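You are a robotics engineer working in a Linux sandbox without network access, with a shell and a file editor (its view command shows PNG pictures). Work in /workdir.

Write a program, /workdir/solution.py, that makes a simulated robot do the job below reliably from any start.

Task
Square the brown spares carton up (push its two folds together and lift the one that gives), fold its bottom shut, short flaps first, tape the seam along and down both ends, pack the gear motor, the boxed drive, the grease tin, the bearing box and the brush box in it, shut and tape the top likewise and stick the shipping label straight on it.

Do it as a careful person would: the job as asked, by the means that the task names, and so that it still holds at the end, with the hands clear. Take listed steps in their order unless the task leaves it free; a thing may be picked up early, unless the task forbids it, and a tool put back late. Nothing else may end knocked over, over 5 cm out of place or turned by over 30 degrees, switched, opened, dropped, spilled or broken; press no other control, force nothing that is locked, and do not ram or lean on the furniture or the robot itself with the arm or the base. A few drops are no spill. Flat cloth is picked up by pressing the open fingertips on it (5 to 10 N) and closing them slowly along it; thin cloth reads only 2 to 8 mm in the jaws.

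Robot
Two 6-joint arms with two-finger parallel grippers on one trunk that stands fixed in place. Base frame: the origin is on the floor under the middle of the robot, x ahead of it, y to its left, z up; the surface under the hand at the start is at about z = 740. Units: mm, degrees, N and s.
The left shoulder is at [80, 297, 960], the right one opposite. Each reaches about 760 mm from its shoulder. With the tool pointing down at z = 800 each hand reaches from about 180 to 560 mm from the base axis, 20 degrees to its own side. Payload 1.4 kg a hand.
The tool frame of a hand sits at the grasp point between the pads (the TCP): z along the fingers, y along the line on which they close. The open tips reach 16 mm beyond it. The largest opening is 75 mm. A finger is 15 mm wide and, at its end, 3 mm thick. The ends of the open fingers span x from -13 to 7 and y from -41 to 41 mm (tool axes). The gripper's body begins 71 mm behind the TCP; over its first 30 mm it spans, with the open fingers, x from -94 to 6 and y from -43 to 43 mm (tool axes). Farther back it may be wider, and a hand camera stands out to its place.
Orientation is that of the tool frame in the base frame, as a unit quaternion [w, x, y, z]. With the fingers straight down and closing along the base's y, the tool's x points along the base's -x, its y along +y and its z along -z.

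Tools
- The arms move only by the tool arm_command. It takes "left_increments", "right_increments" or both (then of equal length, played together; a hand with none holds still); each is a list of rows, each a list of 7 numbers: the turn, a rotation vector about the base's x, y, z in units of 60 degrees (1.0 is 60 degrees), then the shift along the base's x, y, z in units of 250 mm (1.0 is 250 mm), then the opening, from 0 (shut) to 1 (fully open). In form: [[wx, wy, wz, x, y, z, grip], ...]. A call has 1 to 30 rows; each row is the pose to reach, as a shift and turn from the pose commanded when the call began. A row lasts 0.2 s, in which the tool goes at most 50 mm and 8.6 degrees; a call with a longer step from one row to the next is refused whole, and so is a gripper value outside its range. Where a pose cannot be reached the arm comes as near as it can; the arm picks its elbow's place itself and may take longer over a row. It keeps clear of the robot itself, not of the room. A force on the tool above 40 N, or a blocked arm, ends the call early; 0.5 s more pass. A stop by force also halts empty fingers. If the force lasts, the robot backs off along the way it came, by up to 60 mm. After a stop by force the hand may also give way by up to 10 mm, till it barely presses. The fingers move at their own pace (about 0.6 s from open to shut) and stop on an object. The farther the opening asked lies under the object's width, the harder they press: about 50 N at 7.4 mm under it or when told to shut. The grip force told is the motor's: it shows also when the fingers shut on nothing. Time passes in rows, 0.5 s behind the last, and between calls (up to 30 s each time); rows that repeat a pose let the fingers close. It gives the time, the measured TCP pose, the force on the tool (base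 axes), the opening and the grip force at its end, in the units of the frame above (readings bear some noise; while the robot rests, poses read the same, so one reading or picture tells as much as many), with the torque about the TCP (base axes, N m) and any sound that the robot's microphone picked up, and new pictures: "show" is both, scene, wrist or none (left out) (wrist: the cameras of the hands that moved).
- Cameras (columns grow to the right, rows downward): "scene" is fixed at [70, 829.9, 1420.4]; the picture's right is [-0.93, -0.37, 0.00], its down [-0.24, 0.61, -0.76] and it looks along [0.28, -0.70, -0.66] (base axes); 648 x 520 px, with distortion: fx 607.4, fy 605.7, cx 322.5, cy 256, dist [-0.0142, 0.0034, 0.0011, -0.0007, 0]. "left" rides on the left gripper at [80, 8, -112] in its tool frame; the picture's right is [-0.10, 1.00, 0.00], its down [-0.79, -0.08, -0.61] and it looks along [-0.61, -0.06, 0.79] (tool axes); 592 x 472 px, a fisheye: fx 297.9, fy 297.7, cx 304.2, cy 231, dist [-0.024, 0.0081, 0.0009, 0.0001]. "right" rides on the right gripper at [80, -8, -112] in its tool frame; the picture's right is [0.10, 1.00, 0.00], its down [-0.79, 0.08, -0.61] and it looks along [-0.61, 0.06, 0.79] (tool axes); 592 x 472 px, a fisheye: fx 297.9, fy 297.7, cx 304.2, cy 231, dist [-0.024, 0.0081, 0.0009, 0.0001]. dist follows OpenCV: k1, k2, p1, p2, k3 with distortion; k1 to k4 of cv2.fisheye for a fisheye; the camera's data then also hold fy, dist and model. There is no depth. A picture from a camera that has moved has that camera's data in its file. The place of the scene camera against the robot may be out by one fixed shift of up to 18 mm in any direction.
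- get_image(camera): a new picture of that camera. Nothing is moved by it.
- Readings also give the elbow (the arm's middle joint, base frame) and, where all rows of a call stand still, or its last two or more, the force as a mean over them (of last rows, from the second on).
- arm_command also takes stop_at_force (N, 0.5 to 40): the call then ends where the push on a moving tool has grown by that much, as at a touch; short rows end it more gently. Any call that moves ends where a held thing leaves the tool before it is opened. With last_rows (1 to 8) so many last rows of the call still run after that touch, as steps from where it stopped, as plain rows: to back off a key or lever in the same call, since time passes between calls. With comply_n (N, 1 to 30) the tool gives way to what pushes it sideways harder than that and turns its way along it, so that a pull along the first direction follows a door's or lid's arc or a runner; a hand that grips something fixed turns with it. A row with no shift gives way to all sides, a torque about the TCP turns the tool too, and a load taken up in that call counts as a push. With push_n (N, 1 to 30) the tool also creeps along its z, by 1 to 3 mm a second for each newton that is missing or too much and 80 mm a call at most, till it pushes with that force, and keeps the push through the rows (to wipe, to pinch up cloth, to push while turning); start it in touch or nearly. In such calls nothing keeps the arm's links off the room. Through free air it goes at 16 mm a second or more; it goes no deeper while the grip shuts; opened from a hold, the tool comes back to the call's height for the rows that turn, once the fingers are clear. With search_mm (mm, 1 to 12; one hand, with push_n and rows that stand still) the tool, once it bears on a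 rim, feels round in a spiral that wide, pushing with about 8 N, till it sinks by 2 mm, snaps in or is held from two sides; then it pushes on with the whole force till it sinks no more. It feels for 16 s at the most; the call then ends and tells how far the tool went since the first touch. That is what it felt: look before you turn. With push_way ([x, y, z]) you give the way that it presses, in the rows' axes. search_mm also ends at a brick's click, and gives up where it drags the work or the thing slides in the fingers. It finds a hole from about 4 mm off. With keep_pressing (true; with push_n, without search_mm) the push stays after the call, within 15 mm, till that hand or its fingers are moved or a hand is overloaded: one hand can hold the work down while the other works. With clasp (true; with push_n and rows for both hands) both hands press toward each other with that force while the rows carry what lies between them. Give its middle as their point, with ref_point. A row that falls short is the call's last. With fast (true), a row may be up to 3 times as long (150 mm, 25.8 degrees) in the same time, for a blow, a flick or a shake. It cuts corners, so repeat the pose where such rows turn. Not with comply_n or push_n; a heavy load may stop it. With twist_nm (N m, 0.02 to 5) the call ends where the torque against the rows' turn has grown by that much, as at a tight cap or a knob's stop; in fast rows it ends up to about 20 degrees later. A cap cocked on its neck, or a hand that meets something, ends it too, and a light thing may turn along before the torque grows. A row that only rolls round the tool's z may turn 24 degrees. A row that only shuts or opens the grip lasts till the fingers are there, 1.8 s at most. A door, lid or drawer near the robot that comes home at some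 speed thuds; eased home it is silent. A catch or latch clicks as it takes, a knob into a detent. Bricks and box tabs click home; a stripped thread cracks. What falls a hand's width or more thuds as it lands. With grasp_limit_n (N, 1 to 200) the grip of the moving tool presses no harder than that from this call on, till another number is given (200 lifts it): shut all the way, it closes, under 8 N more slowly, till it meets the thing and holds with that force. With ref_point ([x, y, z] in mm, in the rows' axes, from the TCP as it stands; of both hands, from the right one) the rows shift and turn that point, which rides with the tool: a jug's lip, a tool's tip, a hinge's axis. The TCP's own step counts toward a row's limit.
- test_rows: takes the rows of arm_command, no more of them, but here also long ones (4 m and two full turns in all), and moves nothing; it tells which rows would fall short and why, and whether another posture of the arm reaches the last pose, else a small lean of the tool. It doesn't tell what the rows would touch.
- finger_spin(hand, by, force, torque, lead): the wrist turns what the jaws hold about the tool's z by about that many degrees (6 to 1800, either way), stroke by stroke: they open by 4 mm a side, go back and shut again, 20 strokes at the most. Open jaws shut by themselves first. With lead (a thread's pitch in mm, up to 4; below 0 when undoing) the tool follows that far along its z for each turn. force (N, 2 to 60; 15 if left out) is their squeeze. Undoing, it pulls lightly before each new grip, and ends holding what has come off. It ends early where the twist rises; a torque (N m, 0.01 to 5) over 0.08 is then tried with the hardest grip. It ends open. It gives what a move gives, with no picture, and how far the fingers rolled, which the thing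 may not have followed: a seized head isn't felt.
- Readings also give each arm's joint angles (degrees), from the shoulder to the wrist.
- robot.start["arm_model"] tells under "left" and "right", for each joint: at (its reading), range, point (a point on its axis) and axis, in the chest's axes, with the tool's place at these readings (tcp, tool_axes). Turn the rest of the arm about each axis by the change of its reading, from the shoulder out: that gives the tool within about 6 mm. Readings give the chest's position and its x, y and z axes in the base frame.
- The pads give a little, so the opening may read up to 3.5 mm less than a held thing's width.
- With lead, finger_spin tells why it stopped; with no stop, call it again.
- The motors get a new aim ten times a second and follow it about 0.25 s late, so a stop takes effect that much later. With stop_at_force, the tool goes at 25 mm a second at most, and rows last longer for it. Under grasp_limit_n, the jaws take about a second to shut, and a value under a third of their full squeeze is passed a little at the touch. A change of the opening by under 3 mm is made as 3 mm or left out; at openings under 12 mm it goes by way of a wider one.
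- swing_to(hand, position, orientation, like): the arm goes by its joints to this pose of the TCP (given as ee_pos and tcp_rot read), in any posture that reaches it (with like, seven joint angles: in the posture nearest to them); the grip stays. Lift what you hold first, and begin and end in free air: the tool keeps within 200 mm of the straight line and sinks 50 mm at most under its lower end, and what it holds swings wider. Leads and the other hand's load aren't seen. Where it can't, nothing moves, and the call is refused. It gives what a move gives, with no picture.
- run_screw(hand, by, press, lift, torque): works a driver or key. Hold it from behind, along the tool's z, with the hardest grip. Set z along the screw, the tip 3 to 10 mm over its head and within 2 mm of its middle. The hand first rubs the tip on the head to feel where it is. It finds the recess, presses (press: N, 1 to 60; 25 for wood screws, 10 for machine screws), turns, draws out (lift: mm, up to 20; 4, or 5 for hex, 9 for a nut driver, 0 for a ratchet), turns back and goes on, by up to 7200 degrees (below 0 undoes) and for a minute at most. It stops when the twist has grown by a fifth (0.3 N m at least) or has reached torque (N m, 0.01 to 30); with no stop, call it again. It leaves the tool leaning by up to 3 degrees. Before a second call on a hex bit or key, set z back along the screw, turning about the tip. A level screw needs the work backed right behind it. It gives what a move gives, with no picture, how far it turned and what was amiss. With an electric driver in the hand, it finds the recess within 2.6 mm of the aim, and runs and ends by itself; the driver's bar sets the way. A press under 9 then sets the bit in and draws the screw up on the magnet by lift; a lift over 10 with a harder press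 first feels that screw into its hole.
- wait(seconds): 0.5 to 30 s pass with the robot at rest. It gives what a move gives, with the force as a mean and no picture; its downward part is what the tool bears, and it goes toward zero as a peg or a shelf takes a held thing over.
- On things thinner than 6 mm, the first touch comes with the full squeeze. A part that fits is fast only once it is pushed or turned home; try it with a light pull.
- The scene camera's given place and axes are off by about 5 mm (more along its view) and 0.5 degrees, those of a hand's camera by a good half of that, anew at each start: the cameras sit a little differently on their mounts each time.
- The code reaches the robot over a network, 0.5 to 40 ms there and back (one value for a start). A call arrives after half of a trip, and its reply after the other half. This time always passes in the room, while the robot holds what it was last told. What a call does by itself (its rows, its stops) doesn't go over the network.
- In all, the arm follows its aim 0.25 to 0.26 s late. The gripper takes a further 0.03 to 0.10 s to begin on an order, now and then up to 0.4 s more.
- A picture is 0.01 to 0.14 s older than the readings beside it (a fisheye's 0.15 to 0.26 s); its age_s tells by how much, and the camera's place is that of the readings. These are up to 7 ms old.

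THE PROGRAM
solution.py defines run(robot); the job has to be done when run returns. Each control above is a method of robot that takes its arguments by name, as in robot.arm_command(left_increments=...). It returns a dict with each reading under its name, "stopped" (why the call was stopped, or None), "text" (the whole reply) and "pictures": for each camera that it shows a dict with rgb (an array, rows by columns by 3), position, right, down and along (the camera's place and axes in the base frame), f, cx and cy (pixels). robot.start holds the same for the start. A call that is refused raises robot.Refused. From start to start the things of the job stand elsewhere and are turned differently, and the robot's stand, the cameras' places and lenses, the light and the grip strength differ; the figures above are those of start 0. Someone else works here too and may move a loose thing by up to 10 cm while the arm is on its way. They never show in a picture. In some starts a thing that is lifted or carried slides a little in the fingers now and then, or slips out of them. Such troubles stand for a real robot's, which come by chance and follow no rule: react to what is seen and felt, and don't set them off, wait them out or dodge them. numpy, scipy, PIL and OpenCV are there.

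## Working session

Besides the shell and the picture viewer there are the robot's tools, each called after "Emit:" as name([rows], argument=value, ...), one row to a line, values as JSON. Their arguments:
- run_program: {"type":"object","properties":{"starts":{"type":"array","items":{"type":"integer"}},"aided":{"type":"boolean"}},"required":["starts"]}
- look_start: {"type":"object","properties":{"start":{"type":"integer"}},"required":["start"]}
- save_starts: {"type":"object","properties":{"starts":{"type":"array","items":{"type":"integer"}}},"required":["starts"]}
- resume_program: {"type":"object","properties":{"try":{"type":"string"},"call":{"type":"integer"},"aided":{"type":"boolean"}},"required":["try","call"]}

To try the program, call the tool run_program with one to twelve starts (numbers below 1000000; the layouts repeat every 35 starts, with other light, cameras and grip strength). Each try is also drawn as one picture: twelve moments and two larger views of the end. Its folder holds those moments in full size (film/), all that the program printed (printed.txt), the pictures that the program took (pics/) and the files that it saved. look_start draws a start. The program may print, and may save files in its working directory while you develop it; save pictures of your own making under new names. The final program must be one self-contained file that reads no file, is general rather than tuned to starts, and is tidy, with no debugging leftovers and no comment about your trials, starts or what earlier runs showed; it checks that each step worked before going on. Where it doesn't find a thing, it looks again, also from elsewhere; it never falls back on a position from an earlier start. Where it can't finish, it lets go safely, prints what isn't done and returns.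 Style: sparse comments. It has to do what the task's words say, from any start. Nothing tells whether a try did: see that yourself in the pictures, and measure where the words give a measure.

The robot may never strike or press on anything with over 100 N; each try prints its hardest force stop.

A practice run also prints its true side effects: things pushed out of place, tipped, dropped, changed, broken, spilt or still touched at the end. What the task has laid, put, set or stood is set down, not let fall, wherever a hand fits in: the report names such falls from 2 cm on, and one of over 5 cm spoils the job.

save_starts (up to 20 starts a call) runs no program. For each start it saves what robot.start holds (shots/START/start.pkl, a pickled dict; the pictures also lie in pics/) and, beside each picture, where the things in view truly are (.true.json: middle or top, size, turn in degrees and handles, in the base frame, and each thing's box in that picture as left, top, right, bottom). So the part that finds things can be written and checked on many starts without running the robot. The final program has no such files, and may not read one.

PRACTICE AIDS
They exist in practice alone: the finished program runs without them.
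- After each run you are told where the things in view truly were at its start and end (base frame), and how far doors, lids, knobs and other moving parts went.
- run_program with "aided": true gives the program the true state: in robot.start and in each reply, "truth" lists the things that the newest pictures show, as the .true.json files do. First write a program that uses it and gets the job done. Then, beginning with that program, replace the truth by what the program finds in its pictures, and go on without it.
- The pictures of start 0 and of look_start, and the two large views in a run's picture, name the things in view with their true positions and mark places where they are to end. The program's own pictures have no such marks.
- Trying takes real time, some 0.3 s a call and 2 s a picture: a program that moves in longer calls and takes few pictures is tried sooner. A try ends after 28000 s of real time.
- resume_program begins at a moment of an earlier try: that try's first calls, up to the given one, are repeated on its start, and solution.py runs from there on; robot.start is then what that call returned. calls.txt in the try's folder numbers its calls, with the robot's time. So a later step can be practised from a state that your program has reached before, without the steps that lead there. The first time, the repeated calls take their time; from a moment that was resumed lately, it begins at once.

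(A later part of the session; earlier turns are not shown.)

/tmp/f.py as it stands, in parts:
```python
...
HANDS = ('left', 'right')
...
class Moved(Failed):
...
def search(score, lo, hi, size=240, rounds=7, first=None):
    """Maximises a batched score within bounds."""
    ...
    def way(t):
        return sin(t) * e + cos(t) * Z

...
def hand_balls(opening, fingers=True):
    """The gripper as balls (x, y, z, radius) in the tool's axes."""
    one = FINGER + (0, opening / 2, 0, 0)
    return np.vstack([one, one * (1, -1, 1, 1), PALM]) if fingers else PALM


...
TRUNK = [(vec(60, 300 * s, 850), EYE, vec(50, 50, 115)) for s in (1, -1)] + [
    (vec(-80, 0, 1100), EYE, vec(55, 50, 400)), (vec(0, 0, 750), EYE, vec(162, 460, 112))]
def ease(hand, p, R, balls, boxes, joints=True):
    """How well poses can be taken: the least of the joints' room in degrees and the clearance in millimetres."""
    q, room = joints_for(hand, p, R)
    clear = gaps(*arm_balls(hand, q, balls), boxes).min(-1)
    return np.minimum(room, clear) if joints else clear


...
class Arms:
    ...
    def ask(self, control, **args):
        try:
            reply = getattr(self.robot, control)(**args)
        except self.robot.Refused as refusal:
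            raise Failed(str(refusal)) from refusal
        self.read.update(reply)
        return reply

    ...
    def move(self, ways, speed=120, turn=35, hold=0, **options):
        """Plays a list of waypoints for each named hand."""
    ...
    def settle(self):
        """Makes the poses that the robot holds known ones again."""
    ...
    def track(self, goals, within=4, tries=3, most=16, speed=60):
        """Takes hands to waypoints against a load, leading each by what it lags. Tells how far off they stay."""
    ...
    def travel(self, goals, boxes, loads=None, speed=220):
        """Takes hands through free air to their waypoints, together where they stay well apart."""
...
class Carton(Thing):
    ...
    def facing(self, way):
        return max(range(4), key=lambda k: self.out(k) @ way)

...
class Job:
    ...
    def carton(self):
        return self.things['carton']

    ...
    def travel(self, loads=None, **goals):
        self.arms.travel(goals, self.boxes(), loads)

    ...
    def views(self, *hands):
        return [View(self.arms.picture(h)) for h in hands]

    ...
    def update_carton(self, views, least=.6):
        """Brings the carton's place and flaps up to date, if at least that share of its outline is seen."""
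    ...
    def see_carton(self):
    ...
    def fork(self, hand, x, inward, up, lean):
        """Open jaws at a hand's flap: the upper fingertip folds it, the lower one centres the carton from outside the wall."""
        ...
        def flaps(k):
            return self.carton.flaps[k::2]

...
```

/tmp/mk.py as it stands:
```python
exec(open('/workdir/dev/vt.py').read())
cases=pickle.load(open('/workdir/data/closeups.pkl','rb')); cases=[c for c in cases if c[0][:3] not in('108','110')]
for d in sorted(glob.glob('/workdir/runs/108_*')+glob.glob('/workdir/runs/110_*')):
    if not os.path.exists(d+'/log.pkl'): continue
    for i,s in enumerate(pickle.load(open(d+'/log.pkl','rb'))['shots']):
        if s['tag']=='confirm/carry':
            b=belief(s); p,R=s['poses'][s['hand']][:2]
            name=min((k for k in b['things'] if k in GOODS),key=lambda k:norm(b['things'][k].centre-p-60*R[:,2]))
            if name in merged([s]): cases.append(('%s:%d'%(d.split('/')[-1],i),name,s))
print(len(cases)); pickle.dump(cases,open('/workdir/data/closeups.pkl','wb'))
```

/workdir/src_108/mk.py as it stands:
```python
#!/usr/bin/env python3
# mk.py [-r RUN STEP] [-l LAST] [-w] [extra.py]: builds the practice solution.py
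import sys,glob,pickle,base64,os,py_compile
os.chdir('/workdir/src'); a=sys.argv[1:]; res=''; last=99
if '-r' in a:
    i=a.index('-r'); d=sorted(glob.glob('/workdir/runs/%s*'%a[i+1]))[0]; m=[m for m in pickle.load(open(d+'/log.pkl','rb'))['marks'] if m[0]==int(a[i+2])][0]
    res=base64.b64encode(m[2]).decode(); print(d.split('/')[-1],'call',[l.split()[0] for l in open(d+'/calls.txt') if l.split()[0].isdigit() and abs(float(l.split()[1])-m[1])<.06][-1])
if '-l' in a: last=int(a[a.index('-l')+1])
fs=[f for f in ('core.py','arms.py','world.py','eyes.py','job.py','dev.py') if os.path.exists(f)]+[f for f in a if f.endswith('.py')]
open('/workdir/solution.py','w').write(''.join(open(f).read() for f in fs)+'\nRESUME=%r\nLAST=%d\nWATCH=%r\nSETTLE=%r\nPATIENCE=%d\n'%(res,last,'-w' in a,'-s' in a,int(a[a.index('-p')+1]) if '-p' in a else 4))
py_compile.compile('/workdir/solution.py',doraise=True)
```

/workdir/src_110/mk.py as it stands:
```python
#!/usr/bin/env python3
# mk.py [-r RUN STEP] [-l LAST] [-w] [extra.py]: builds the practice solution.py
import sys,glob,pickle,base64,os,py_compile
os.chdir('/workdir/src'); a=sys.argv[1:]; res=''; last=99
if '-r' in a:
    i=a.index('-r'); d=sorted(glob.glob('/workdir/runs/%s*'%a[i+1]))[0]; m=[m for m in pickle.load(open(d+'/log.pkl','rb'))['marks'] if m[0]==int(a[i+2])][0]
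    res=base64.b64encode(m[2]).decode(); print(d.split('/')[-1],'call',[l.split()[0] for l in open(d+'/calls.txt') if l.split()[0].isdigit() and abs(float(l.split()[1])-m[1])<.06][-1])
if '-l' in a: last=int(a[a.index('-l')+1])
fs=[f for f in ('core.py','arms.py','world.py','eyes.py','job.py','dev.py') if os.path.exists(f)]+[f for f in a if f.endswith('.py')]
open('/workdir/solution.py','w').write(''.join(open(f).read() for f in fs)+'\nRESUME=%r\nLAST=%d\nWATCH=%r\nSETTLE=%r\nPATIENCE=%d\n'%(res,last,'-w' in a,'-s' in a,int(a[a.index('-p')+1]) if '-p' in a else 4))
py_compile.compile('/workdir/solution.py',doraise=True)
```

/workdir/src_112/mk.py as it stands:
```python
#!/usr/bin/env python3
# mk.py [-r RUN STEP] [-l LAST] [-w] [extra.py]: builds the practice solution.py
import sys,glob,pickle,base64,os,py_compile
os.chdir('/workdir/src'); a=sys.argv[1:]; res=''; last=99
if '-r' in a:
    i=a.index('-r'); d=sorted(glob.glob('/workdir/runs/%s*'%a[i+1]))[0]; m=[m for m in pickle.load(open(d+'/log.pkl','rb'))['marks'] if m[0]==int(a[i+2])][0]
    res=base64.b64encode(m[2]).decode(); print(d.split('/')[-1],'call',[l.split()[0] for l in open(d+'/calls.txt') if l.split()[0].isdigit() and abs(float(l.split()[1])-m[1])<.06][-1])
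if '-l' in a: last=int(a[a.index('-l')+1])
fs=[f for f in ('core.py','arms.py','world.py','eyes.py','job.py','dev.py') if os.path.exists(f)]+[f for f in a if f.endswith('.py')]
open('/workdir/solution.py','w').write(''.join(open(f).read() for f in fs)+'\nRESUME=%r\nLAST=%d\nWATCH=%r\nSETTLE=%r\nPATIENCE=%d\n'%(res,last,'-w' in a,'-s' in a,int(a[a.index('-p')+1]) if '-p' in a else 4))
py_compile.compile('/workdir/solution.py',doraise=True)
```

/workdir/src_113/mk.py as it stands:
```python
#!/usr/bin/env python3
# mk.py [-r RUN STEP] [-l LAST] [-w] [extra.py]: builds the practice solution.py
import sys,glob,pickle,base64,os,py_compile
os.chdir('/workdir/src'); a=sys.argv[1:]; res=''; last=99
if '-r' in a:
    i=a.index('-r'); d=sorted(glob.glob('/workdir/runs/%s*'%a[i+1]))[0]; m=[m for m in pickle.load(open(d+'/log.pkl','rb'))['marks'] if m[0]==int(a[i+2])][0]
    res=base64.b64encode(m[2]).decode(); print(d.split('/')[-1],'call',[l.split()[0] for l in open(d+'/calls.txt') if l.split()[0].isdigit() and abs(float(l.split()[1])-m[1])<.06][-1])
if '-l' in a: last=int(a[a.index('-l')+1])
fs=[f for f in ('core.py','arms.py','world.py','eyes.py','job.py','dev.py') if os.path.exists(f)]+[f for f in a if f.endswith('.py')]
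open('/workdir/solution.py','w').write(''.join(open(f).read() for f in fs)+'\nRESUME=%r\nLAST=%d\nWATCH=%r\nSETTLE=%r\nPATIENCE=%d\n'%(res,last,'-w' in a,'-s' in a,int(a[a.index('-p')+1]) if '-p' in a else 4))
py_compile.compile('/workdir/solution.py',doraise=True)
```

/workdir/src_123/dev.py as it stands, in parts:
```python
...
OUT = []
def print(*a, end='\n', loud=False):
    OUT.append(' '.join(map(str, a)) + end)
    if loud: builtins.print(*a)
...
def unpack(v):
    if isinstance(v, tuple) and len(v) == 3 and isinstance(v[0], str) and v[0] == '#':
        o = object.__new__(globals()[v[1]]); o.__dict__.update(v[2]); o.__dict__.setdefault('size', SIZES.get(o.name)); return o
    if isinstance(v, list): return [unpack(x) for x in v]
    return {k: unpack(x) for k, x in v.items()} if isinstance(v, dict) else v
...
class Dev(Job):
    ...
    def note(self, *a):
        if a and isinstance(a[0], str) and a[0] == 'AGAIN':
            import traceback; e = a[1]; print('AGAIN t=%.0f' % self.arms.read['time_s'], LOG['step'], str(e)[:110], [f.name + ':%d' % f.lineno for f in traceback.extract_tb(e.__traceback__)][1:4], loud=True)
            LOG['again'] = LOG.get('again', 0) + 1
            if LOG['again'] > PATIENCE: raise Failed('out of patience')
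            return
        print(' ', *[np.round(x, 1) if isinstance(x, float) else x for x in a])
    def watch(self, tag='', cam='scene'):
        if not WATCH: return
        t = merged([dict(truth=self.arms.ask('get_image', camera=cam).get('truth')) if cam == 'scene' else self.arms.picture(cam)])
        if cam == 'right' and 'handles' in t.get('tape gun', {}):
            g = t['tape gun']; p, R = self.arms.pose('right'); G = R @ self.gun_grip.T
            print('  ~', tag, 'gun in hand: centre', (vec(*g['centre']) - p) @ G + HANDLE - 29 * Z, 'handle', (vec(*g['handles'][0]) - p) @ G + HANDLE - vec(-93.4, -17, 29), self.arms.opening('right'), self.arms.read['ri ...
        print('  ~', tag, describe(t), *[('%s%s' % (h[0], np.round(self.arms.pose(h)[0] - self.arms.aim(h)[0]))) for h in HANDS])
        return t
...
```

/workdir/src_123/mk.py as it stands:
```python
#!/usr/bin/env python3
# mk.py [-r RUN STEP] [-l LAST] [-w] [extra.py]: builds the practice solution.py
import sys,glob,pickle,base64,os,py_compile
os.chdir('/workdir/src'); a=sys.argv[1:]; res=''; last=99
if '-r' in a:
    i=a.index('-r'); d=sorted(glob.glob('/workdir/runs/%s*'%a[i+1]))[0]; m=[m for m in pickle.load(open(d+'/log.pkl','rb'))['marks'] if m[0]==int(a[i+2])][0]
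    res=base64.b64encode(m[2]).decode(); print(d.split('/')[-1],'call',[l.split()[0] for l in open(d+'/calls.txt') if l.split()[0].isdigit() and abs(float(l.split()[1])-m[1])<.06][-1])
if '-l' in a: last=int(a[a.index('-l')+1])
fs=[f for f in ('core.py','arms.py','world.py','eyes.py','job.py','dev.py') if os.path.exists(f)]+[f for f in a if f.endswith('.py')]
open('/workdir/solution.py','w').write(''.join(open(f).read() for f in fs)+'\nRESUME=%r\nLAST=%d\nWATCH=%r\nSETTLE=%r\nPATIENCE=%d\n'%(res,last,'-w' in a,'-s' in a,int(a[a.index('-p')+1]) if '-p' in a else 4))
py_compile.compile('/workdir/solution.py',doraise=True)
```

```bash
cd /workdir; grep -n "class Carton" -B2 -A75 src/world.py; grep -n "def fit_carton" -A45 src/eyes.py; grep -n "class Fit" -A110 src/eyes.py
```

```text
70-
71-
72:class Carton(Thing):
73-    """The carton on end. Its direction is that of the seam; even flaps are the short ones, and 90 degrees is shut."""
74-    taped = labelled = False
75-
76-    def __init__(self, centre, az, hinge, flaps=(0, 0, 0, 0)):
77-        super().__init__('carton', centre, az)
78-        self.hinge, self.flaps, self.shear = hinge, np.array(flaps, float), 0.0
79-
80-    def out(self, k):
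81-        return heading(self.az + 90 * k)
82-
83-    def facing(self, way):
84-        return max(range(4), key=lambda k: self.out(k) @ way)
85-
86-    def slot(self, thing):
87-        """One of the goods as it is to lie in the carton."""
88-        far = self.az + 90 * self.facing(X)
89-        return thing.put(self.centre + rot(Z, far) @ vec(*SLOTS[thing.name], 0), far + 90, FLOOR)
90-
91-    def lid(self, u=0, v=0, up=0):
92-        """A place on the shut flaps."""
93-        return self.at(u, v, self.hinge - TABLE + 3.5 + up)
94-
95-    def crease(self, k):
96-        return self.centre + (HALF[k % 2] - 1.8) * self.out(k) + (self.hinge - TABLE - 3.8 * (1 - k % 2)) * Z
97-
98-    def boxes(self, thick=1.8):
99-        """Walls and flaps; what they are made thicker by is added outside."""
100-        boxes = []
101-        for k in range(4):
102-            R, top, width = rot(Z, self.az + 90 * k + self.shear * (1 - k % 2)), self.crease(k), HALF[1 - k % 2]
103-            top = self.centre + rot(Z, self.shear * (k % 2)) @ (top - self.centre)
104-            F = R @ rot(-Y, self.flaps[k])
105-            boxes += [(top - (top[2] - TABLE) / 2 * Z + (thick - 1.8) * R[:, 0], R, vec(thick, width, (top[2] - TABLE) / 2)),
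106-                      (top + F @ vec(thick - 1.8, 0, FLAP / 2), F, vec(thick, width - 5, FLAP / 2))]
107-        return boxes
108-
109-    def varied(self, x):
110-        carton = super().varied(x)
111-        carton.shear, carton.flaps = self.shear + x[3], self.flaps + x[4:]
112-        return carton
113-
114-    def outline(self):
115-        bottom = [(self.at(0, 0, 4), rot(Z, self.az), vec(117, 82, 3))] if self.hinge == UPRIGHT else []
116-        return self.boxes() + bottom
117-
118-
119-class Lying(Thing):
120-    """The carton on its side with an open end toward the robot: the tube on a long wall, or the taped one on a short wall."""
121-    shear = 0.0
122-
123-    def outline(self):
124-        length, _, height = self.size
125-        erect = Carton((0, 0), *((90, STANDING) if self.name == 'tube' else (0, UPRIGHT)))
126-        erect.shear = self.shear
127-        A = rot(Z, self.az) @ rot(-Y, 90)
128-        return [(self.at(length / 2, 0, height / 2 * cos(self.shear)) + A @ (c - TABLE * Z), A @ R, half)
129-                for c, R, half in erect.outline()]
130-
131-    def varied(self, x):
132-        thing = super().varied(x)
133-        thing.shear = self.shear + x[3]
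134-        return thing
135-
136-
137-# Squaring, in the flat carton's axes. A hand chooses its lean and its place along the fold: the least, the most and the best.
138-FOLD_CHOICE = (-5, -30), (40, 20), (8, -5)
139-
140-
141-def stopping(angle, lean, start):
142-    """The shut left fingertips and their axes. At this slant their upper edge meets the fold between its two layers."""
143-    return start, rot(-X, 35.0 + 0 * angle) @ aimed(0, lean)
144-
145-
146-def lifting(angle, lean, start):
147-    """The middle between the open right fingertips, and their axes: one is on the rising fold, the other over the top wall."""
318:def fit_carton(views, guess, others):
319-    """The best of several fits of the carton, begun round the guess or, failing that, farther off."""
320-    def fitted(start, first):
321-        fit = Fit(views, start, SPREADS[guess.name], others=others).refine(first + (7, 5))
322-        for i in range(4, fit.count):
323-            fit.scan(i, np.arange(-70, 106, 5) - guess.flaps[i - 4])
324-        return fit.refine((7,) + FINE)
325-
326-    fits = [fitted(guess, first) for first in ((15, 10), (36, 28, 22, 15, 10))]
327-    if max(fit.support()[1] for fit in fits) < .8:
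328-        fits += [fitted(displaced(views, guess), first) for first in ((15, 10), (36, 28, 22, 15, 10))]
329-    NOTE('fit', guess.name, max(fits, key=lambda fit: fit.support()[0]).support()[1])
330-    return max(fits, key=lambda fit: fit.support()[0])
331-
332-
333-def tape_end(view, guess, A):
334-    """How far to the side of and above a guessed place the gun's roller is seen, by the tape that runs round it."""
335-    aside, up = np.meshgrid(np.arange(-64, 65.0), np.arange(-50, 51.0))
336-    image = view.sample(view.colours['tape'] * view.free, guess + vec(0, aside, up) @ A.T)
337-    inside = (np.abs(aside) < 24) & (np.abs(up + 2) < 11)
338-    ring = (np.abs(aside) < 34) & (np.abs(up + 7) < 16) & ~inside
339-    near = (np.abs(aside) < 32) & (np.abs(up) < 26)
340-    fill = near * cv2.filter2D(image, -1, np.float32(inside / inside.sum() - ring / ring.sum()))
341-    NOTE('roller', fill.max())
342-    return vec(0, aside.flat[fill.argmax()], up.flat[fill.argmax()]) if fill.max() > .4 else None
343-
344-
345-def is_taped(views, carton):
346-    """Whether the seam is of a warmer colour than the flaps beside it, over all its length."""
347-    points = carton.lid(np.linspace(-100, 100, 9)[:, None], vec(-8, 0, 8, -60, -45, 45, 60))
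348-    tones = [view.sample(view.tones[..., 1], points) for view in views]
349-    warmer = np.max([np.median(tone[:, :3], 1) - np.median(tone[:, 3:], 1) for tone in tones], 0)
350-    return carton.flaps[1::2].mean() > 68 and warmer.min() > .15
351-
352-
353-def is_labelled(views, carton):
354-    points = carton.lid(*np.meshgrid(np.arange(-116, 117, 4), np.arange(-82, 83, 4)))
355-    return max(view.sample(view.colours['white'], points).sum() for view in views) * 16 > .35 * LABEL[0] * LABEL[1]
105:class Fit:
106-    """Fits a thing's outline, and if `loose` the hands' errors too, to the edges in some views."""
107-
108-    def __init__(self, views, thing, spread, loose=True, others=()):
109-        self.views, self.guess, self.others = views, thing, list(others)
110-        self.trust = np.linalg.inv(block_diag(np.diag(np.square(spread)),
111-                                              views[0].shot['calibration'].expected(views) * (1 if loose else 1e-8)))
112-        self.prior = np.concatenate([np.zeros(len(spread))] + [view.error for view in views])
113-        self.x, self.count, self.value = self.prior.copy(), len(spread), 0
114-        self.marks = edge_marks(thing.outline(), 9 if thing.name in SPREADS else 4)
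115-        colour = 'card' if thing.name in SPREADS else {'tape gun': 'gun', 'label feeder': 'white'}.get(thing.name, 'any')
116-        self.images = [np.float32(np.dstack([view.colours[colour], view.tones])) for view in views]
117-
118-    @property
119-    def thing(self):
120-        return self.guess.varied(self.x[:self.count])
121-
122-    @property
123-    def errors(self):
124-        return self.x[self.count:].reshape(-1, 6)
125-
126-    def settled(self):
127-        """The views, with the errors that this fit has found in them."""
128-        for view, error in zip(self.views, self.errors):
129-            view.error = error
130-        return self.views
131-
132-    def edges(self, reach):
133-        """For each view: the marks in sight, their normals and weights, and how like an edge it looks along the normals."""
134-        boxes = self.thing.outline()
135-        points, along = marked(boxes, self.marks), stacked(boxes)[1][self.marks[0], :, self.marks[1]]
136-        for view, error, image in zip(self.views, self.errors, self.images):
137-            eye = view.camera(error)[0]
138-            rays, far = unit(points - eye), norm(points - eye)
139-            seen = np.flatnonzero(cast(eye, rays, boxes + self.others)[0] > far - 1)
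140-            across = unit(np.cross(rays[seen], along[seen]))
141-            (a, faces_a), (b, faces_b) = (cast(eye, unit(rays[seen] + s * .004 * across), boxes) for s in (1, -1))
142-            side = 1.0 * (a < 1e6) - (b < 1e6)
143-            pixels = view.project(points[seen], error)
144-            tangent = unit(view.project(points[seen] + along[seen], error) - pixels)
145-            normal = tangent[:, ::-1] * (1, -1)
146-            normal *= np.sign(dot(normal, view.project(points[seen] + across, error) - pixels))[:, None]
147-            inner = (np.abs(dot(faces_a, faces_b)) < .8) | (np.abs(a - b) > .04 * far[seen]) | (self.guess.name == 'gear motor')
148-            keep = (side != 0) | (a < 1e6) & inner
149-            lines = pixels[:, None] + np.arange(-reach - 2, reach + 3)[:, None] * normal[:, None]
150-            free = look_up(view.free, lines)
151-            keep &= free[:, reach:reach + 5].all(1)
152-            line = look_up(image, lines)
153-            step = .4 * (line[:, 4:] - line[:, :-4]) + .6 * (line[:, 3:-1] - line[:, 1:-3])
154-            step = step * (free[:, 4:] * free[:, :-4])[..., None]
155-            contrast = norm(step[..., 1:])
156-            contrast = contrast / (contrast + .1)
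157-            like = np.where(side[:, None] == 0, contrast, .7 * np.maximum(side[:, None] * step[..., 0], 0) + .3 * contrast)
158-            like = np.maximum(like, .8 * contrast * (self.guess.name in GREYISH))
159-            weight = np.where(side == 0, .4, 1) * norm(np.cross(rays[seen], along[seen]))
160-            yield seen[keep], normal[keep], weight[keep], like[keep]
161-
162-    def support(self):
163-        """How much of the outline the pictures bear out: as a sum in which the rest counts against it, and as a share."""
164-        weight, like = (np.concatenate(part) for part in zip(*((w, like.max(1)) for _, _, w, like in self.edges(1))))
165-        return weight @ (like - .4), weight @ (like > .45) / (weight.sum() + 2)
166-
167-    def refine(self, widths=(22, 15, 10, 7, 5, 3.5, 2.5, 2, 1.5)):
168-        for width in widths:
169-            reach, steps = int(2 * width + 1), .2 * np.eye(len(self.x))
170-            moved = [marked(self.guess.varied((self.x + step)[:self.count]).outline(), self.marks)
171-                     for step in (0 * self.x, *steps[:self.count])]
172-            slopes, offsets, weights = [], [], []
173-            for k, (seen, normal, weight, like) in enumerate(self.edges(reach)):
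174-                view, error, rows = self.views[k], self.errors[k], np.arange(len(seen))
175-                peak = (like[:, 1:-1] >= like[:, :-2]) & (like[:, 1:-1] > like[:, 2:])
176-                vote = peak * like[:, 1:-1] ** 2 * np.exp(-.5 * (np.arange(1 - reach, reach) / width) ** 2)
177-                best = vote.argmax(1)
178-                before, at, after = (like[rows, best + i] for i in range(3))
179-                offsets.append(best + 1 - reach + np.clip((after - before) / (4 * at - 2 * before - 2 * after + 1e-6), -.5, .5))
180-                weights.append(weight * vote[rows, best])
181-                pixels, slope = view.project(moved[0][seen], error), np.zeros((len(seen), len(self.x)))
182-                for i in range(self.count):
183-                    slope[:, i] = dot(view.project(moved[i + 1][seen], error) - pixels, normal) / .2
184-                for i in range(6):
185-                    nudged = view.project(moved[0][seen], error + .2 * np.eye(6)[i])
186-                    slope[:, self.count + 6 * k + i] = dot(nudged - pixels, normal) / .2
187-                slopes.append(slope)
188-            J, r, w = (np.concatenate(part) for part in (slopes, offsets, weights))
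189-            scale, change = max(1, width / 3), 0 * self.x
190-            for _ in range(5):
191-                Jw = J.T * w / (1 + ((r - J @ change) / scale / 1.5) ** 2) / scale ** 2 / 4
192-                self.certainty = Jw @ J + self.trust
193-                change = np.linalg.solve(self.certainty, Jw @ r - self.trust @ (self.x - self.prior))
194-            self.x = self.x + change
195-        return self
196-
197-    def scan(self, i, values):
198-        """Tries values for one of the thing's numbers and keeps the best."""
199-        def support(value):
200-            self.x[i] = value
201-            return self.support()[0] - .12 * min(abs(value), 30)
202-
203-        self.x[i] = self.prior[i] = max(values, key=support)
204-
205-
206-# How far a guess of the carton may be out: in x, y and turn, then in shear and in its flaps.
207-SPREADS = {'flat carton': (25, 25, 10), 'tube': (25, 25, 10, 8),
208-           'lying carton': (25, 25, 10, 1), 'carton': (25, 25, 10, 3, 12, 12, 12, 12)}
209-FINE = (5, 3.5, 2.5, 2, 1.5)
210-GREYISH = {'gear motor': 'white', 'grease tin': 'any'}  # things that are much like the mat, and what shows their place
211-GRID = vec(*np.meshgrid(np.arange(100, 840, 4.0), np.arange(-760, 720, 4.0), indexing='ij'), TABLE)
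212-# For each thing: its colour, and the height at which that shows best.
213-LOOKS = {'flat carton': ('card', 10), 'tape gun': ('red', 45), 'label feeder': ('white', 75), 'boxed drive': ('white', 30),
214-         'bearing box': ('blue', 20), 'brush box': ('yellow', 18), 'grease tin': ('tin', 26), 'gear motor': ('dark', 39)}
215-
```

```bash
cd /workdir; tail -n 25 runs/128_start83/solution.py | cut -c1-220; sed -n 60,85p runs/123_start83/calls.txt | cut -c1-150; cat runs/124_start83/log.txt | cut -c1-260 | tail -22; cat dev/sub.py; cat src/mkfinal.py
```

```text
    if RESUME:
        first, state, job.arms.sent, *cal = pickle.loads(base64.b64decode(RESUME)); job.__dict__.update(unpack(state)); job.arms.calibration.__dict__.update(*cal)
    try:
        for k, (name, *step) in enumerate(job.steps() + job.tidying()):
            if first <= k < LAST:
                LOG["tag"] = LOG["step"] = name; print('[%d] %s t=%.0f' % (k, name, job.arms.read['time_s'])); job.attempt(*step)
                LOG['marks'].append((k + 1, job.arms.read['time_s'], pickle.dumps((k + 1, plain(job), job.arms.sent, dict(vars(job.arms.calibration))))))
    except Failed as e:
        import traceback; print('FAILED', LOG['step'], str(e)[:110], [f.name + ':%d' % f.lineno for f in traceback.extract_tb(e.__traceback__)][1:4], loud=True)
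    finally:
        print('offsets', *job.arms.calibration.offsets)
        print('wall', {k: round(v) for k, v in LOG['wall'].items()}, 'cpu %.0f' % time.process_time())
        open('log.txt', 'w').write(''.join(OUT))
        pickle.dump({k: v for k, v in LOG.items() if k != 'job'}, open('log.pkl', 'wb'))
def run(robot):
    job = Dev(robot); job.watch('now')
    for h in HANDS:
        print(h, job.arms.tip(h), job.arms.pose(h)[1][:, 2], job.arms.opening(h)); job.arms.ask('get_image', camera=h)
    builtins.print(''.join(OUT))

RESUME=''
LAST=99
WATCH=True
SETTLE=False
PATIENCE=4
60 103.1 s arm_command
61 108.1 s arm_command
62 109.6 s arm_command
63 112.0 s arm_command
64 115.5 s arm_command
65 116.8 s arm_command
66 118.3 s arm_command
67 121.0 s arm_command
68 121.1 s get_image
69 121.1 s get_image
70 128.8 s arm_command
71 130.0 s arm_command
72 131.2 s arm_command
73 132.1 s arm_command
74 133.2 s arm_command
75 134.2 s arm_command
76 135.2 s arm_command
77 136.1 s arm_command
78 141.6 s wait
79 144.8 s arm_command
80 146.2 s arm_command
81 146.2 s get_image
82 146.3 s get_image
83 152.0 s arm_command
84 152.0 s get_image
85 152.1 s get_image
[2] square the carton t=27
  slide [ 385.1 -107.8   -0.     8.    -4.7    7.8   -5.3] from [423.  -50.4] 0.0
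    fit flat carton 0.84;  seen moved [ 9. -5.] -1 flat(-3,-4,-1) sh0 [] | c[434. -48. 739.] az15 tip80 lean55 w[2.0] 
  dragged [array([ -1. , 141.9,  16.2]), array([  -1.2, -127.9,   11.6])]
    fit flat carton 0.89;  seen moved [16. 14.] 0 flat(-7,0,-1) sh0 [] | c[407. -81. 718.] az1 tip90 lean42 w[2.0] 
    fit flat carton 0.82;  seen moved [ 4. -1.] 1 flat(-3,-1,-1) sh0 [] | c[407. -81. 718.] az1 tip90 lean42 w[2.0] 
  dragged [array([  2.2, 142.4,  14.6]), array([   2.1, -127.4,   11.4])]
    fit flat carton 0.88;  seen moved [11. 10.] 0 flat(-7,1,-1) sh0 [] | c[403. -86. 718.] az1 tip90 lean42 w[2.0] 
  choose l [11.9 -5. ] 15
  choose r [ 8. -5.] 36
    fit flat carton 0.84;  seen moved [3. 1.] 1 flat(-4,2,-1) sh0 [] | c[401. -94. 733.] az17 tip78 lean51 w[2.0] 
  opened 8 384.6 25.3
    fit tube 0.97;  seen moved [ -4. -10.] 1 tube(-5,-2,-1) sh2 [] | c[401. -78. 824.] az7 tip90 lean89 w[91.9] 
[3] stand the carton up t=90
  stand_up l [44.3 -0.1  0. ] 10
  stand_up r [28.6 -0.1 17.9] 8
    fit carton 0.87;  seen moved [-4. -3.] -1 cart(-2,0,1) sh-6 [-1.  1. -2.  0.] | c[383.  -3. 871.] az88 tip0 lean0 w[83.8] 
[4] fold the short bottom flaps t=115
  fork [29.   0.2  1.3] [12.8]
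    fit carton 0.89;  seen moved [ 4. -0.] 4 cart(-3,-5,0) sh-2 [94. -2. 93. -3.] | c[388.   2. 871.] az93 tip0 lean-0 w[87.6] lb=92 rb=93
offsets [-0.9 -0.4 -0.   0.4 -2.3  1.7  0.2  2.9 -1.8] [-2.4  0.3  0.3  3.1 -2.8  2.8  0.2 -1.6  0.6]
wall {'arm_command': 141, 'get_image': 25, 'wait': 18} cpu 15
def sub(f,*pairs):
    f='/workdir/src/'+f; s=open(f).read()
    for a,b in pairs:
        assert s.count(a)==1,(f,s.count(a),a)
        s=s.replace(a,b)
    open(f,'w').write(s)
def span(f,start,end,new):
    f='/workdir/src/'+f; s=open(f).read(); assert s.count(start)==1,(s.count(start),start)
    a=s.index(start); b=s.index(end,a) if end else len(s)
    open(f,'w').write(s[:a]+new+s[b:])
#!/usr/bin/env python3
# builds the final solution.py (or the file given) and lists unused names
import re,ast,sys,os,builtins,py_compile
os.chdir('/workdir/src'); out=sys.argv[1] if sys.argv[1:] else '/workdir/solution.py'
src=''.join(open(f).read() for f in ('core.py','arms.py','world.py','eyes.py','job.py','final.py'))
src=''.join(l for l in src.splitlines(True) if not re.match(r'\s*(self\.note|self\.watch|NOTE)\(',l))
open(out,'w').write(src); py_compile.compile(out,doraise=True); T=ast.parse(src)
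loads=lambda n:{x.id for x in ast.walk(n) if isinstance(x,ast.Name) and isinstance(x.ctx,ast.Load)}
stores=lambda n:{x.id for x in ast.walk(n) if isinstance(x,ast.Name) and isinstance(x.ctx,ast.Store)}|{a.arg for x in ast.walk(n) if isinstance(x,ast.arguments) for a in x.args+[x.vararg,x.kwarg] if a}|{x.name for x in ast.walk(n) if isinstance(x,(ast.FunctionDef,ast.ClassDef,ast.ExceptHandler)) and x is not n and x.name}
attrs={x.attr for x in ast.walk(T) if isinstance(x,ast.Attribute) and isinstance(x.ctx,ast.Load)}
imports={(a.asname or a.name) for x in T.body if isinstance(x,(ast.Import,ast.ImportFrom)) for a in x.names}
glob_=imports|{x.name for x in T.body if isinstance(x,(ast.FunctionDef,ast.ClassDef))}|{n for x in T.body if isinstance(x,ast.Assign) for t in x.targets for n in stores(t)}
print('unused globals',glob_-loads(T)-{'run'})
for top in T.body:
    for f in (top.body if isinstance(top,ast.ClassDef) else [top]):
        if isinstance(f,ast.FunctionDef):
            u=stores(f)-loads(f)-{'_','self'}; m=loads(f)-stores(f)-glob_-set(dir(builtins))
            if u or m: print(f.name,'unused',u,'missing',m)
            if f is not top and f.name not in attrs and not f.name.startswith('__'): print('unused method',f.name)
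print('unused attrs',{x.attr for x in ast.walk(T) if isinstance(x,ast.Attribute) and isinstance(x.ctx,ast.Store)}-attrs)
L=src.split('\n'); print(len(L),'lines; longest',max(map(len,L)),'; over 140:',sum(len(l)>140 for l in L))
```

```bash
cd /workdir; grep -n "class Arms" -A150 src/arms.py | sed -n 1,150p; grep -n "def aimed" -A8 src/core.py; grep -n "^FLAP\|^HALF\|STANDING\b.*=\|^TIP" src/*.py | head
```

```text
58:class Arms:
59-    """Moves the arms through waypoints (place, axes, grip) and keeps their readings."""
60-
61-    def __init__(self, robot):
62-        self.robot, self.read, self.calibration = robot, dict(robot.start), Calibration()
63-        self.sent = {h: (*self.reading(h), min(1, self.opening(h) / 75)) for h in HANDS}
64-        self.adrift = False  # whether the robot may hold another pose than the one that was sent
65-
66-    def reading(self, hand):
67-        R = Rotation.from_quat(np.roll(self.read[hand + '_tcp_rot'], -1)).as_matrix()
68-        return np.array(self.read[hand + '_ee_pos'], float), R
69-
70-    def pose(self, hand):
71-        return self.calibration.true(hand, *self.reading(hand))
72-
73-    def aim(self, hand):
74-        p, R, grip = self.sent[hand]
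75-        return *self.calibration.true(hand, p, R), grip
76-
77-    def tip(self, hand):
78-        p, R = self.pose(hand)
79-        return p + TIP * R[:, 2]
80-
81-    def trail(self, hand):
82-        return self.aim(hand)[0] - self.pose(hand)[0]
83-
84-    def opening(self, hand):
85-        return self.read[hand + '_opening']
86-
87-    def ask(self, control, **args):
88-        try:
89-            reply = getattr(self.robot, control)(**args)
90-        except self.robot.Refused as refusal:
91-            raise Failed(str(refusal)) from refusal
92-        self.read.update(reply)
93-        return reply
94-
95-    def picture(self, hand):
96-        shot = self.ask('get_image', camera=hand)['pictures'][hand]
97-        return dict(self.calibration.placed(shot, hand, self.reading(hand)), hand=hand,
98-                    poses={h: (*self.pose(h), self.opening(h)) for h in HANDS})
99-
100-    def rows(self, ways, speed, turn):
101-        rows = {h: [self.sent[h]] for h in ways}
102-        for i in range(max(map(len, ways.values()))):
103-            legs = {h: (rows[h][-1], self.calibration.command(h, *way[min(i, len(way) - 1)])) for h, way in ways.items()}
104-            need = max(max(norm(b[0] - a[0]) / speed, norm(turn_between(a[1], b[1])) / turn) for a, b in legs.values())
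105-            n = max(1, int(np.ceil(need * 5 - 1e-6)))
106-            for h, (a, b) in legs.items():
107-                rows[h] += [(a[0] + (b[0] - a[0]) * k / n, between(a[1], b[1], k / n), b[2]) for k in range(1, n + 1)]
108-        return {h: r[1:] for h, r in rows.items()}
109-
110-    def move(self, ways, speed=120, turn=35, hold=0, **options):
111-        """Plays a list of waypoints for each named hand."""
112-        rows = {h: r + r[-1:] * hold for h, r in self.rows(ways, speed, turn).items()}
113-        for i in range(0, len(next(iter(rows.values()))), 30):
114-            args = {h + '_increments': [[*map(float, turn_between(self.sent[h][1], R) / 60),
115-                                         *map(float, (p - self.sent[h][0]) / 250), float(grip)]
116-                                        for p, R, grip in r[i:i + 30]] for h, r in rows.items()}
117-            reply = self.ask('arm_command', **args, **options)
118-            stop = reply['stopped']
119-            short = np.array(re.findall(r'short by ([\d.]+) mm and ([\d.]+) degrees', reply['text']), float)
120-            for h, r in rows.items():
121-                self.sent[h] = (*self.reading(h), r[i:i + 30][-1][2]) if stop else r[i:i + 30][-1]
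122-            lost = re.search(r'row (\d+) \((\w+) hand\): the held thing left', stop or '')
123-            if lost and self.sent[lost[2]][2] > 0:  # open jaws hold nothing that could be lost
124-                rest = {h: [(*self.calibration.true(h, p, R), grip) for p, R, grip in r[i + int(lost[1]) - 1:]]
125-                        for h, r in rows.items()}
126-                return self.move(rest, speed, turn, **options)
127-            self.adrift |= bool(stop or short.size)
128-            if stop or (short.reshape(-1, 2) > (8, 4)).any():
129-                self.settle()
130-                raise Failed(stop or 'a pose is out of reach')
131-
132-    def settle(self):
133-        """Makes the poses that the robot holds known ones again."""
134-        for h in HANDS if self.adrift else ():
135-            self.sent[h] = (*self.reading(h), self.sent[h][2])
136-            with suppress(Failed):
137-                self.ask('swing_to', hand=h, position=self.read[h + '_ee_pos'],
138-                         orientation=self.read[h + '_tcp_rot'], like=self.read[h + '_joint angles'])
139-        self.adrift = False
140-
141-    def both(self, pairs, **how):
142-        return self.move(dict(zip(HANDS, zip(*pairs))), **how)
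143-
144-    def lag(self, hand, most):
145-        """By how much the joints trail their command, as far as a force of `most` explains it."""
146-        q = joints_for(hand, *self.pose(hand))[0]
147-        lag = joints_for(hand, *self.aim(hand)[:2])[0] - q
148-        points, axes = chain(hand, q)[2:]
149-        give = np.cross(axes, self.tip(hand) - points) / 1000 / STIFFNESS[:, None]
150-        force = np.linalg.lstsq(give, np.radians(lag), rcond=None)[0]
151-        return lag * min(1, most / max(norm(force), 1e-6))
152-
153-    def track(self, goals, within=4, tries=3, most=16, speed=60):
154-        """Takes hands to waypoints against a load, leading each by what it lags. Tells how far off they stay."""
155-        for _ in range(tries):
156-            self.move({h: [(*chain(h, joints_for(h, p, R)[0] + self.lag(h, most))[:2], grip)]
157-                       for h, (p, R, grip) in goals.items()}, speed=speed)
158-            off = max(norm(self.tip(h) - p - TIP * R[:, 2]) for h, (p, R, _) in goals.items())
159-            if off < within:
160-                break
161-        return off
162-
163-    def grip(self, hand, grip, hold=2, **options):
164-        self.move({hand: [(*self.aim(hand)[:2], grip)]}, hold=hold, **options)
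165-        return self.opening(hand)
166-
167-    def shift(self, hand, by, **how):
168-        p, R, grip = self.aim(hand)
169-        self.move({hand: [(p + by, R, grip)]}, **how)
170-
171-    def route(self, hand, goal, balls, boxes):
172-        """Joint angles along a clear way to the goal."""
173-        a, b = joints_for(hand, *self.aim(hand)[:2])[0], joints_for(hand, *goal[:2])[0]
174-        t = np.linspace(0, 1, 25)
175-        bumps = np.stack([np.interp(t, (0, .2, .8, 1), y) for y in ((0, 1, 0, 0), (0, 0, 1, 0))], 1)
176-
177-        def joints(x):
178-            return a + t[:, None] * (b - a) + bumps @ x.reshape(-1, 2, 6)
179-
180-        ends = gaps(*arm_balls(hand, np.stack([a, b]), balls), boxes).min(-1) - 2
181-        wanted = np.minimum(35, np.minimum(ends[0] + 120 * t, ends[1] + 120 * (1 - t)))
182-
183-        def lack(q):
184-            room, clear = joint_room(q), gaps(*arm_balls(hand, q, balls), boxes).min(-1)
185-            return np.maximum(np.maximum(wanted - clear, 4 * (min(3, room[0, 0], room[0, -1]) - room)), 0).max(-1)
186-
187-        def score(x):
188-            q = joints(x)
189-            return -lack(q) - .03 * norm(np.diff(q, axis=1) * (3, 3, 3, 1.5, 1.5, .7)).sum(-1)
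190-
191-        x = np.zeros(12)
192-        if lack(joints(x))[0] > 3:
193-            span = np.tile((25, 45, 45, 40, 30, 40), 2)
194-            x = search(score, -span, span, size=96, rounds=8, first=x)[0]
195-            if lack(joints(x))[0] > 25:
196-                raise Failed('no clear way for the %s hand' % hand)
197-        return joints(x)[0]
198-
199-    def travel(self, goals, boxes, loads=None, speed=220):
200-        """Takes hands through free air to their waypoints, together where they stay well apart."""
201-        self.settle()
202-        ways = {}
203-        for hand, goal in goals.items():
204-            other = OTHER[hand]
205-            p, R, grip = goals[other] if other in ways else self.aim(other)
206-            balls = hand_balls(75 * max(goal[2], self.aim(hand)[2]))
207-            balls = np.vstack([balls, loads[hand]]) if loads and hand in loads else balls
91:def aimed(az, tilt, roll=0):
92-    """Fingers leaning from straight down toward az; with no roll the camera is underneath."""
93-    return rot(Z, az) @ rot(-Y, tilt) @ frame(-Z, -X) @ rot(Z, roll)
94-
95-
96-def search(score, lo, hi, size=240, rounds=7, first=None):
97-    """Maximises a batched score within bounds."""
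98-    rng = np.random.default_rng(1)
99-    lo, hi = np.asarray(lo, float), np.asarray(hi, float)
src/core.py:18:TIP = 16.0
src/world.py:12:HALF = vec(118.5, 83.5, 0)
src/world.py:13:FLAP = 80.0
src/world.py:14:STANDING, UPRIGHT, FLOOR = 921.5, 841.0, 747.0
src/world.py:125:        erect = Carton((0, 0), *((90, STANDING) if self.name == 'tube' else (0, UPRIGHT)))
```

```bash
cd /workdir/src; cat > /workdir/dev/sh1.py <<'EOF'


FIRST = [(-30, 56, 78), (0, 54, 78), (14, 52, 64), (28, 47, 48)]
def fold_pair(self, deep, dwell=.5, lead=0):
    arms, c = self.arms, self.carton
    there = FIRST + [(48, 42, 45), (54, 20, 42)] + deep
    stages = np.array(there + deep[-2::-1] + [(52, 15, 38), (40, 50, 42), (5, 80, 42), (-35, 85, 45)], float)
    boxes = TRUNK + self.boxes('carton') + [box for k in range(4) if k % 2 != c.facing(Y) % 2 for box in c.boxes()[2 * k:2 * k + 2]]
    def rooms(x):
        return [ease(h, *self.fork(h, x[:, (0, 1 + i)], *stages.T), hand_balls(75), boxes) for i, h in enumerate(HANDS)]
    def score(x):
        room = [r.min(-1) for r in rooms(x)]
        return np.minimum(np.minimum(*room), 14) - np.abs(x - (15, 0, 0)) @ (.08, .08, .08)
    x = search(score, (0, -10, -10), (50, 30, 30), size=60, rounds=5)[0]
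    self.note('fork', x, score(x[None]), np.round(rooms(x[None])))
    ways = {h: [(p, R, 1) for p, R in zip(*(a[0] for a in self.fork(h, x[None, (0, 1 + i)], *stages.T)))] for i, h in enumerate(HANDS)}
    last = len(there) - 1
    self.travel(**{h: way[0] for h, way in ways.items()})
    self.watch('ready')
    arms.move({h: way[1:2] for h, way in ways.items()}, speed=70)
    self.watch('1')
    for k in range(2, last):
        arms.track({h: way[k] for h, way in ways.items()}, tries=1)
        if k < 6: self.watch(str(k))
    arms.track({h: way[last] for h, way in ways.items()}, within=2.5, tries=4)
    arms.ask('wait', seconds=dwell)
    self.watch('over')
    arms.move({h: way[last + 1:] for h, way in ways.items()}, speed=90)
Dev.fold_pair = fold_pair

def run(robot):
    job = Dev(robot)
    first, state, sent, *cal = pickle.loads(base64.b64decode(RESUME)); job.__dict__.update(unpack(state)); job.arms.calibration.__dict__.update(*cal)
    job.arms.adrift = True; job.arms.settle()
    try:
        job.update_carton(job.views(*HANDS))
        job.fold_pair([(54, 0, 35), (48, -24, 27), (34, -44, 19)], 5)
        job.carton.flaps[::2] = 88
        job.see_carton()
    except Failed as e:
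        print('FAILED', e)
    builtins.print(''.join(OUT))
EOF
./mk.py -r 124_start83 4 -w /workdir/dev/sh1.py; grep -n "def ease" -A12 *.py
```

```text
124_start83 call 68
core.py:226:def ease(hand, p, R, balls, boxes, joints=True):
core.py-227-    """How well poses can be taken: the least of the joints' room in degrees and the clearance in millimetres."""
core.py-228-    q, room = joints_for(hand, p, R)
core.py-229-    clear = gaps(*arm_balls(hand, q, balls), boxes).min(-1)
core.py-230-    return np.minimum(room, clear) if joints else clear
```

Emit:
resume_program(try="123_start83", call=69, aided=true)

```text
start 83: the program ran to its end; ended at 158 s after 31 calls; force stops 0; side effects: none; picture: runs/129_start83/film.png
truly, at the start (base frame, mm): brown spares carton middle [435.0, 30.0, 742.0], turned -90.0 degrees; gear motor middle [345.0, -478.0, 760.0], turned -80.0 degrees; brown spares carton inside top [390.0, 30.0, 823.0], turned -90.0 degrees; boxed drive middle [335.0, 216.0, 756.0], turned -87.0 degrees; grease tin middle [563.0, -484.0, 760.0], turned 57.0 degrees; bearing box middle [395.0, 381.0, 754.0], turned 145.0 degrees; brush box middle [440.0, 295.0, 751.0], turned 152.0 degrees; shipping label middle [555.0, 245.0, 815.0], turned -90.0 degrees; red tape gun middle [459.0, -346.0, 769.0], turned 10.0 degrees; brown spares carton right bottom flap middle [348.0, -165.0, 745.0], turned to -0.0 degrees (shut 90.0, open 0.0); brown spares carton back bottom flap middle [344.0, -130.0, 751.0], turned to 0.0 degrees (shut 90.0, open 0.0); brown spares carton right wall middle [435.0, -165.0, 745.0], turned to 2.0 degrees (shut 90.0, open 0.0); brown spares carton back wall middle [435.0, -130.0, 751.0], turned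 to 178.0 degrees (shut 90.0, open 0.0); brown spares carton back top flap middle [526.0, -130.0, 751.0], turned to 0.0 degrees (shut 90.0, open 0.0)
truly, at the end (base frame, mm): brown spares carton middle [371.0, -58.0, 871.0], turned -23.0 degrees; gear motor middle [345.0, -478.0, 760.0], turned -80.0 degrees; grease tin middle [563.0, -484.0, 760.0], turned 57.0 degrees; bearing box middle [395.0, 381.0, 754.0], turned 145.0 degrees; brush box middle [440.0, 295.0, 751.0], turned 152.0 degrees; shipping label middle [555.0, 245.0, 815.0], turned -90.0 degrees; brown spares carton front bottom flap middle [371.0, -58.0, 963.0], turned to -0.1 degrees (shut 90.0, open 0.0); brown spares carton left bottom flap middle [329.0, 38.0, 959.0], turned to 1.3 degrees (shut 90.0, open 0.0); brown spares carton back bottom flap middle [499.0, 44.0, 963.0], turned to -0.7 degrees (shut 90.0, open 0.0); brown spares carton left wall middle [328.0, 38.0, 871.0], turned to 60.5 degrees (shut 90.0, open 0.0); brown spares carton right bottom flap middle [542.0, -53.0, 959.0], turned to 1.2 degrees (shut 90.0, open 0.0); brown spares carton back wall middle [499.0, 43.0, 871.0], turned to 119.5 degrees (shut 90.0, open 0.0); brown spares carton right wall middle [543.0, -53.0, 871.0], turned to 60.5 degrees (shut 90.0, open 0.0); brown spares carton front top flap middle [371.0, -59.0, 780.0], turned to -0.6 degrees (shut 90.0, open 0.0); brown spares carton left top flap middle [328.0, 38.0, 784.0], turned to 0.0 degrees (shut 90.0, open 0.0); brown spares carton back top flap middle [499.0, 43.0, 780.0], turned to 0.7 degrees (shut 90.0, open 0.0)
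truly, parts that move: brown spares carton right bottom flap turns from 90 (shut) to 0 (open) degrees: -0 at the start, -0 to 4 on the way, 1.2 at the end; brown spares carton back bottom flap turns from 90 (shut) to 0 (open) degrees: 0 at the start, -0.7 to 1.3 on the way, -0.7 at the end; brown spares carton right wall turns from 90 (shut) to 0 (open) degrees: 2 at the start, 2 to 83.7 on the way, 60.5 at the end; brown spares carton back wall turns from 90 (shut) to 0 (open) degrees: 178 at the start, 96.3 to 178 on the way, 119.5 at the end; brown spares carton back top flap turns from 90 (shut) to 0 (open) degrees: 0 at the start, 0 to 0.7 on the way, 0.7 at the end; brown spares carton front bottom flap turns from 90 (shut) to 0 (open) degrees: 1.2 at the start, -1.1 to 1.2 on the way, -0.1 at the end; brown spares carton left bottom flap turns from 90 (shut) to 0 (open) degrees: 0 at the start, 0 to 4.3 on the way, 1.3 at the end; brown spares carton left wall turns from 90 (shut) to 0 (open) degrees: 83.7 at the start, 33 to 83.7 on the way, 60.5 at the end
    fit carton 0.89;  seen moved [-6.  3.] 0 cart(-1,-1,1) sh-6 [-1.  1. -2.  0.] | c[377.   2. 871.] az88 tip0 lean0 w[83.7] 
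  fork [14.7 21.3 17.4] [10.9] [[[15. 20. 32. 35. 27. 21. 21. 21. 21. 21. 21. 21. 34. 48. 45.]]

 [[14. 19. 31. 40. 34. 26. 26. 26. 26. 26. 26. 26. 41. 47. 45.]]]
  ~ ready c[376.   2. 871.] az88 tip0 lean-0 w[83.7]  l[ 2.  1. -0.] r[ 2. -3.  3.]
  ~ 1 c[378.   2. 871.] az89 tip0 lean0 w[83.7]  l[ 1.  1. -0.] r[ 2. -2.  4.]
  ~ 2 c[388.   3. 871.] az103 tip0 lean0 w[63.0] lb=4 rb=4 l[ 3.  4. -2.] r[-1. -4. -2.]
  ~ 3 c[376.  -2. 872.] az111 tip4 lean-4 w[46.9] lb=3 rb=2 l[ 1.  3. -3.] r[-0. -3. -4.]
  ~ 4 c[362.  -4. 872.] az114 tip6 lean-6 w[33.0] lb=3 rb=2 l[-1.  2. -1.] r[ 2. -4. -1.]
  ~ 5 c[390.  -1. 873.] az-44 tip4 lean2 w[39.9]  l[ 2. -0.  4.] r[-0. -1.  2.]
  ~ over c[411.  -6. 870.] az-39 tip2 lean0 w[57.9]  l[-1.  1.  1.] r[-0. -1.  0.]
    fit carton 0.25;  UNSEEN moved [0. 0.] 0 cart(-56,5,-57) sh-6 [88.  1. 88.  0.] | c[432.  -5. 872.] az-34 tip2 lean1 w[60.5] 
    fit carton 0.35;  UNSEEN moved [0. 0.] 0 cart(-58,11,-58) sh-6 [88.  1. 88.  0.] | c[434. -11. 871.] az-33 tip2 lean-2 w[60.5] 
    fit carton 0.39;  UNSEEN moved [0. 0.] 0 cart(-55,8,-58) sh-6 [88.  1. 88.  0.] | c[431.  -8. 871.] az-33 tip1 lean-1 w[60.5] 
FAILED the carton is not as it should be
```

```bash
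cd /workdir/src; python3 - <<'EOF'
s=open('/workdir/dev/sh1.py').read()
s=s.replace("FIRST = [(-30, 56, 78), (0, 54, 78), (14, 52, 64), (28, 47, 48)]","FIRST = [(25, 107, 40), (58, 107, 40), (78, 104, 40), (100, 94, 40), (58, 107, 40), (-30, 105, 45), (-30, 50, 45), (0, 48, 45), (28, 47, 45)]")
s=s.replace("if k < 6","if k < 11")
open('/workdir/dev/sh1.py','w').write(s)
EOF
./mk.py -r 124_start83 4 -w /workdir/dev/sh1.py
```

```text
124_start83 call 68
```

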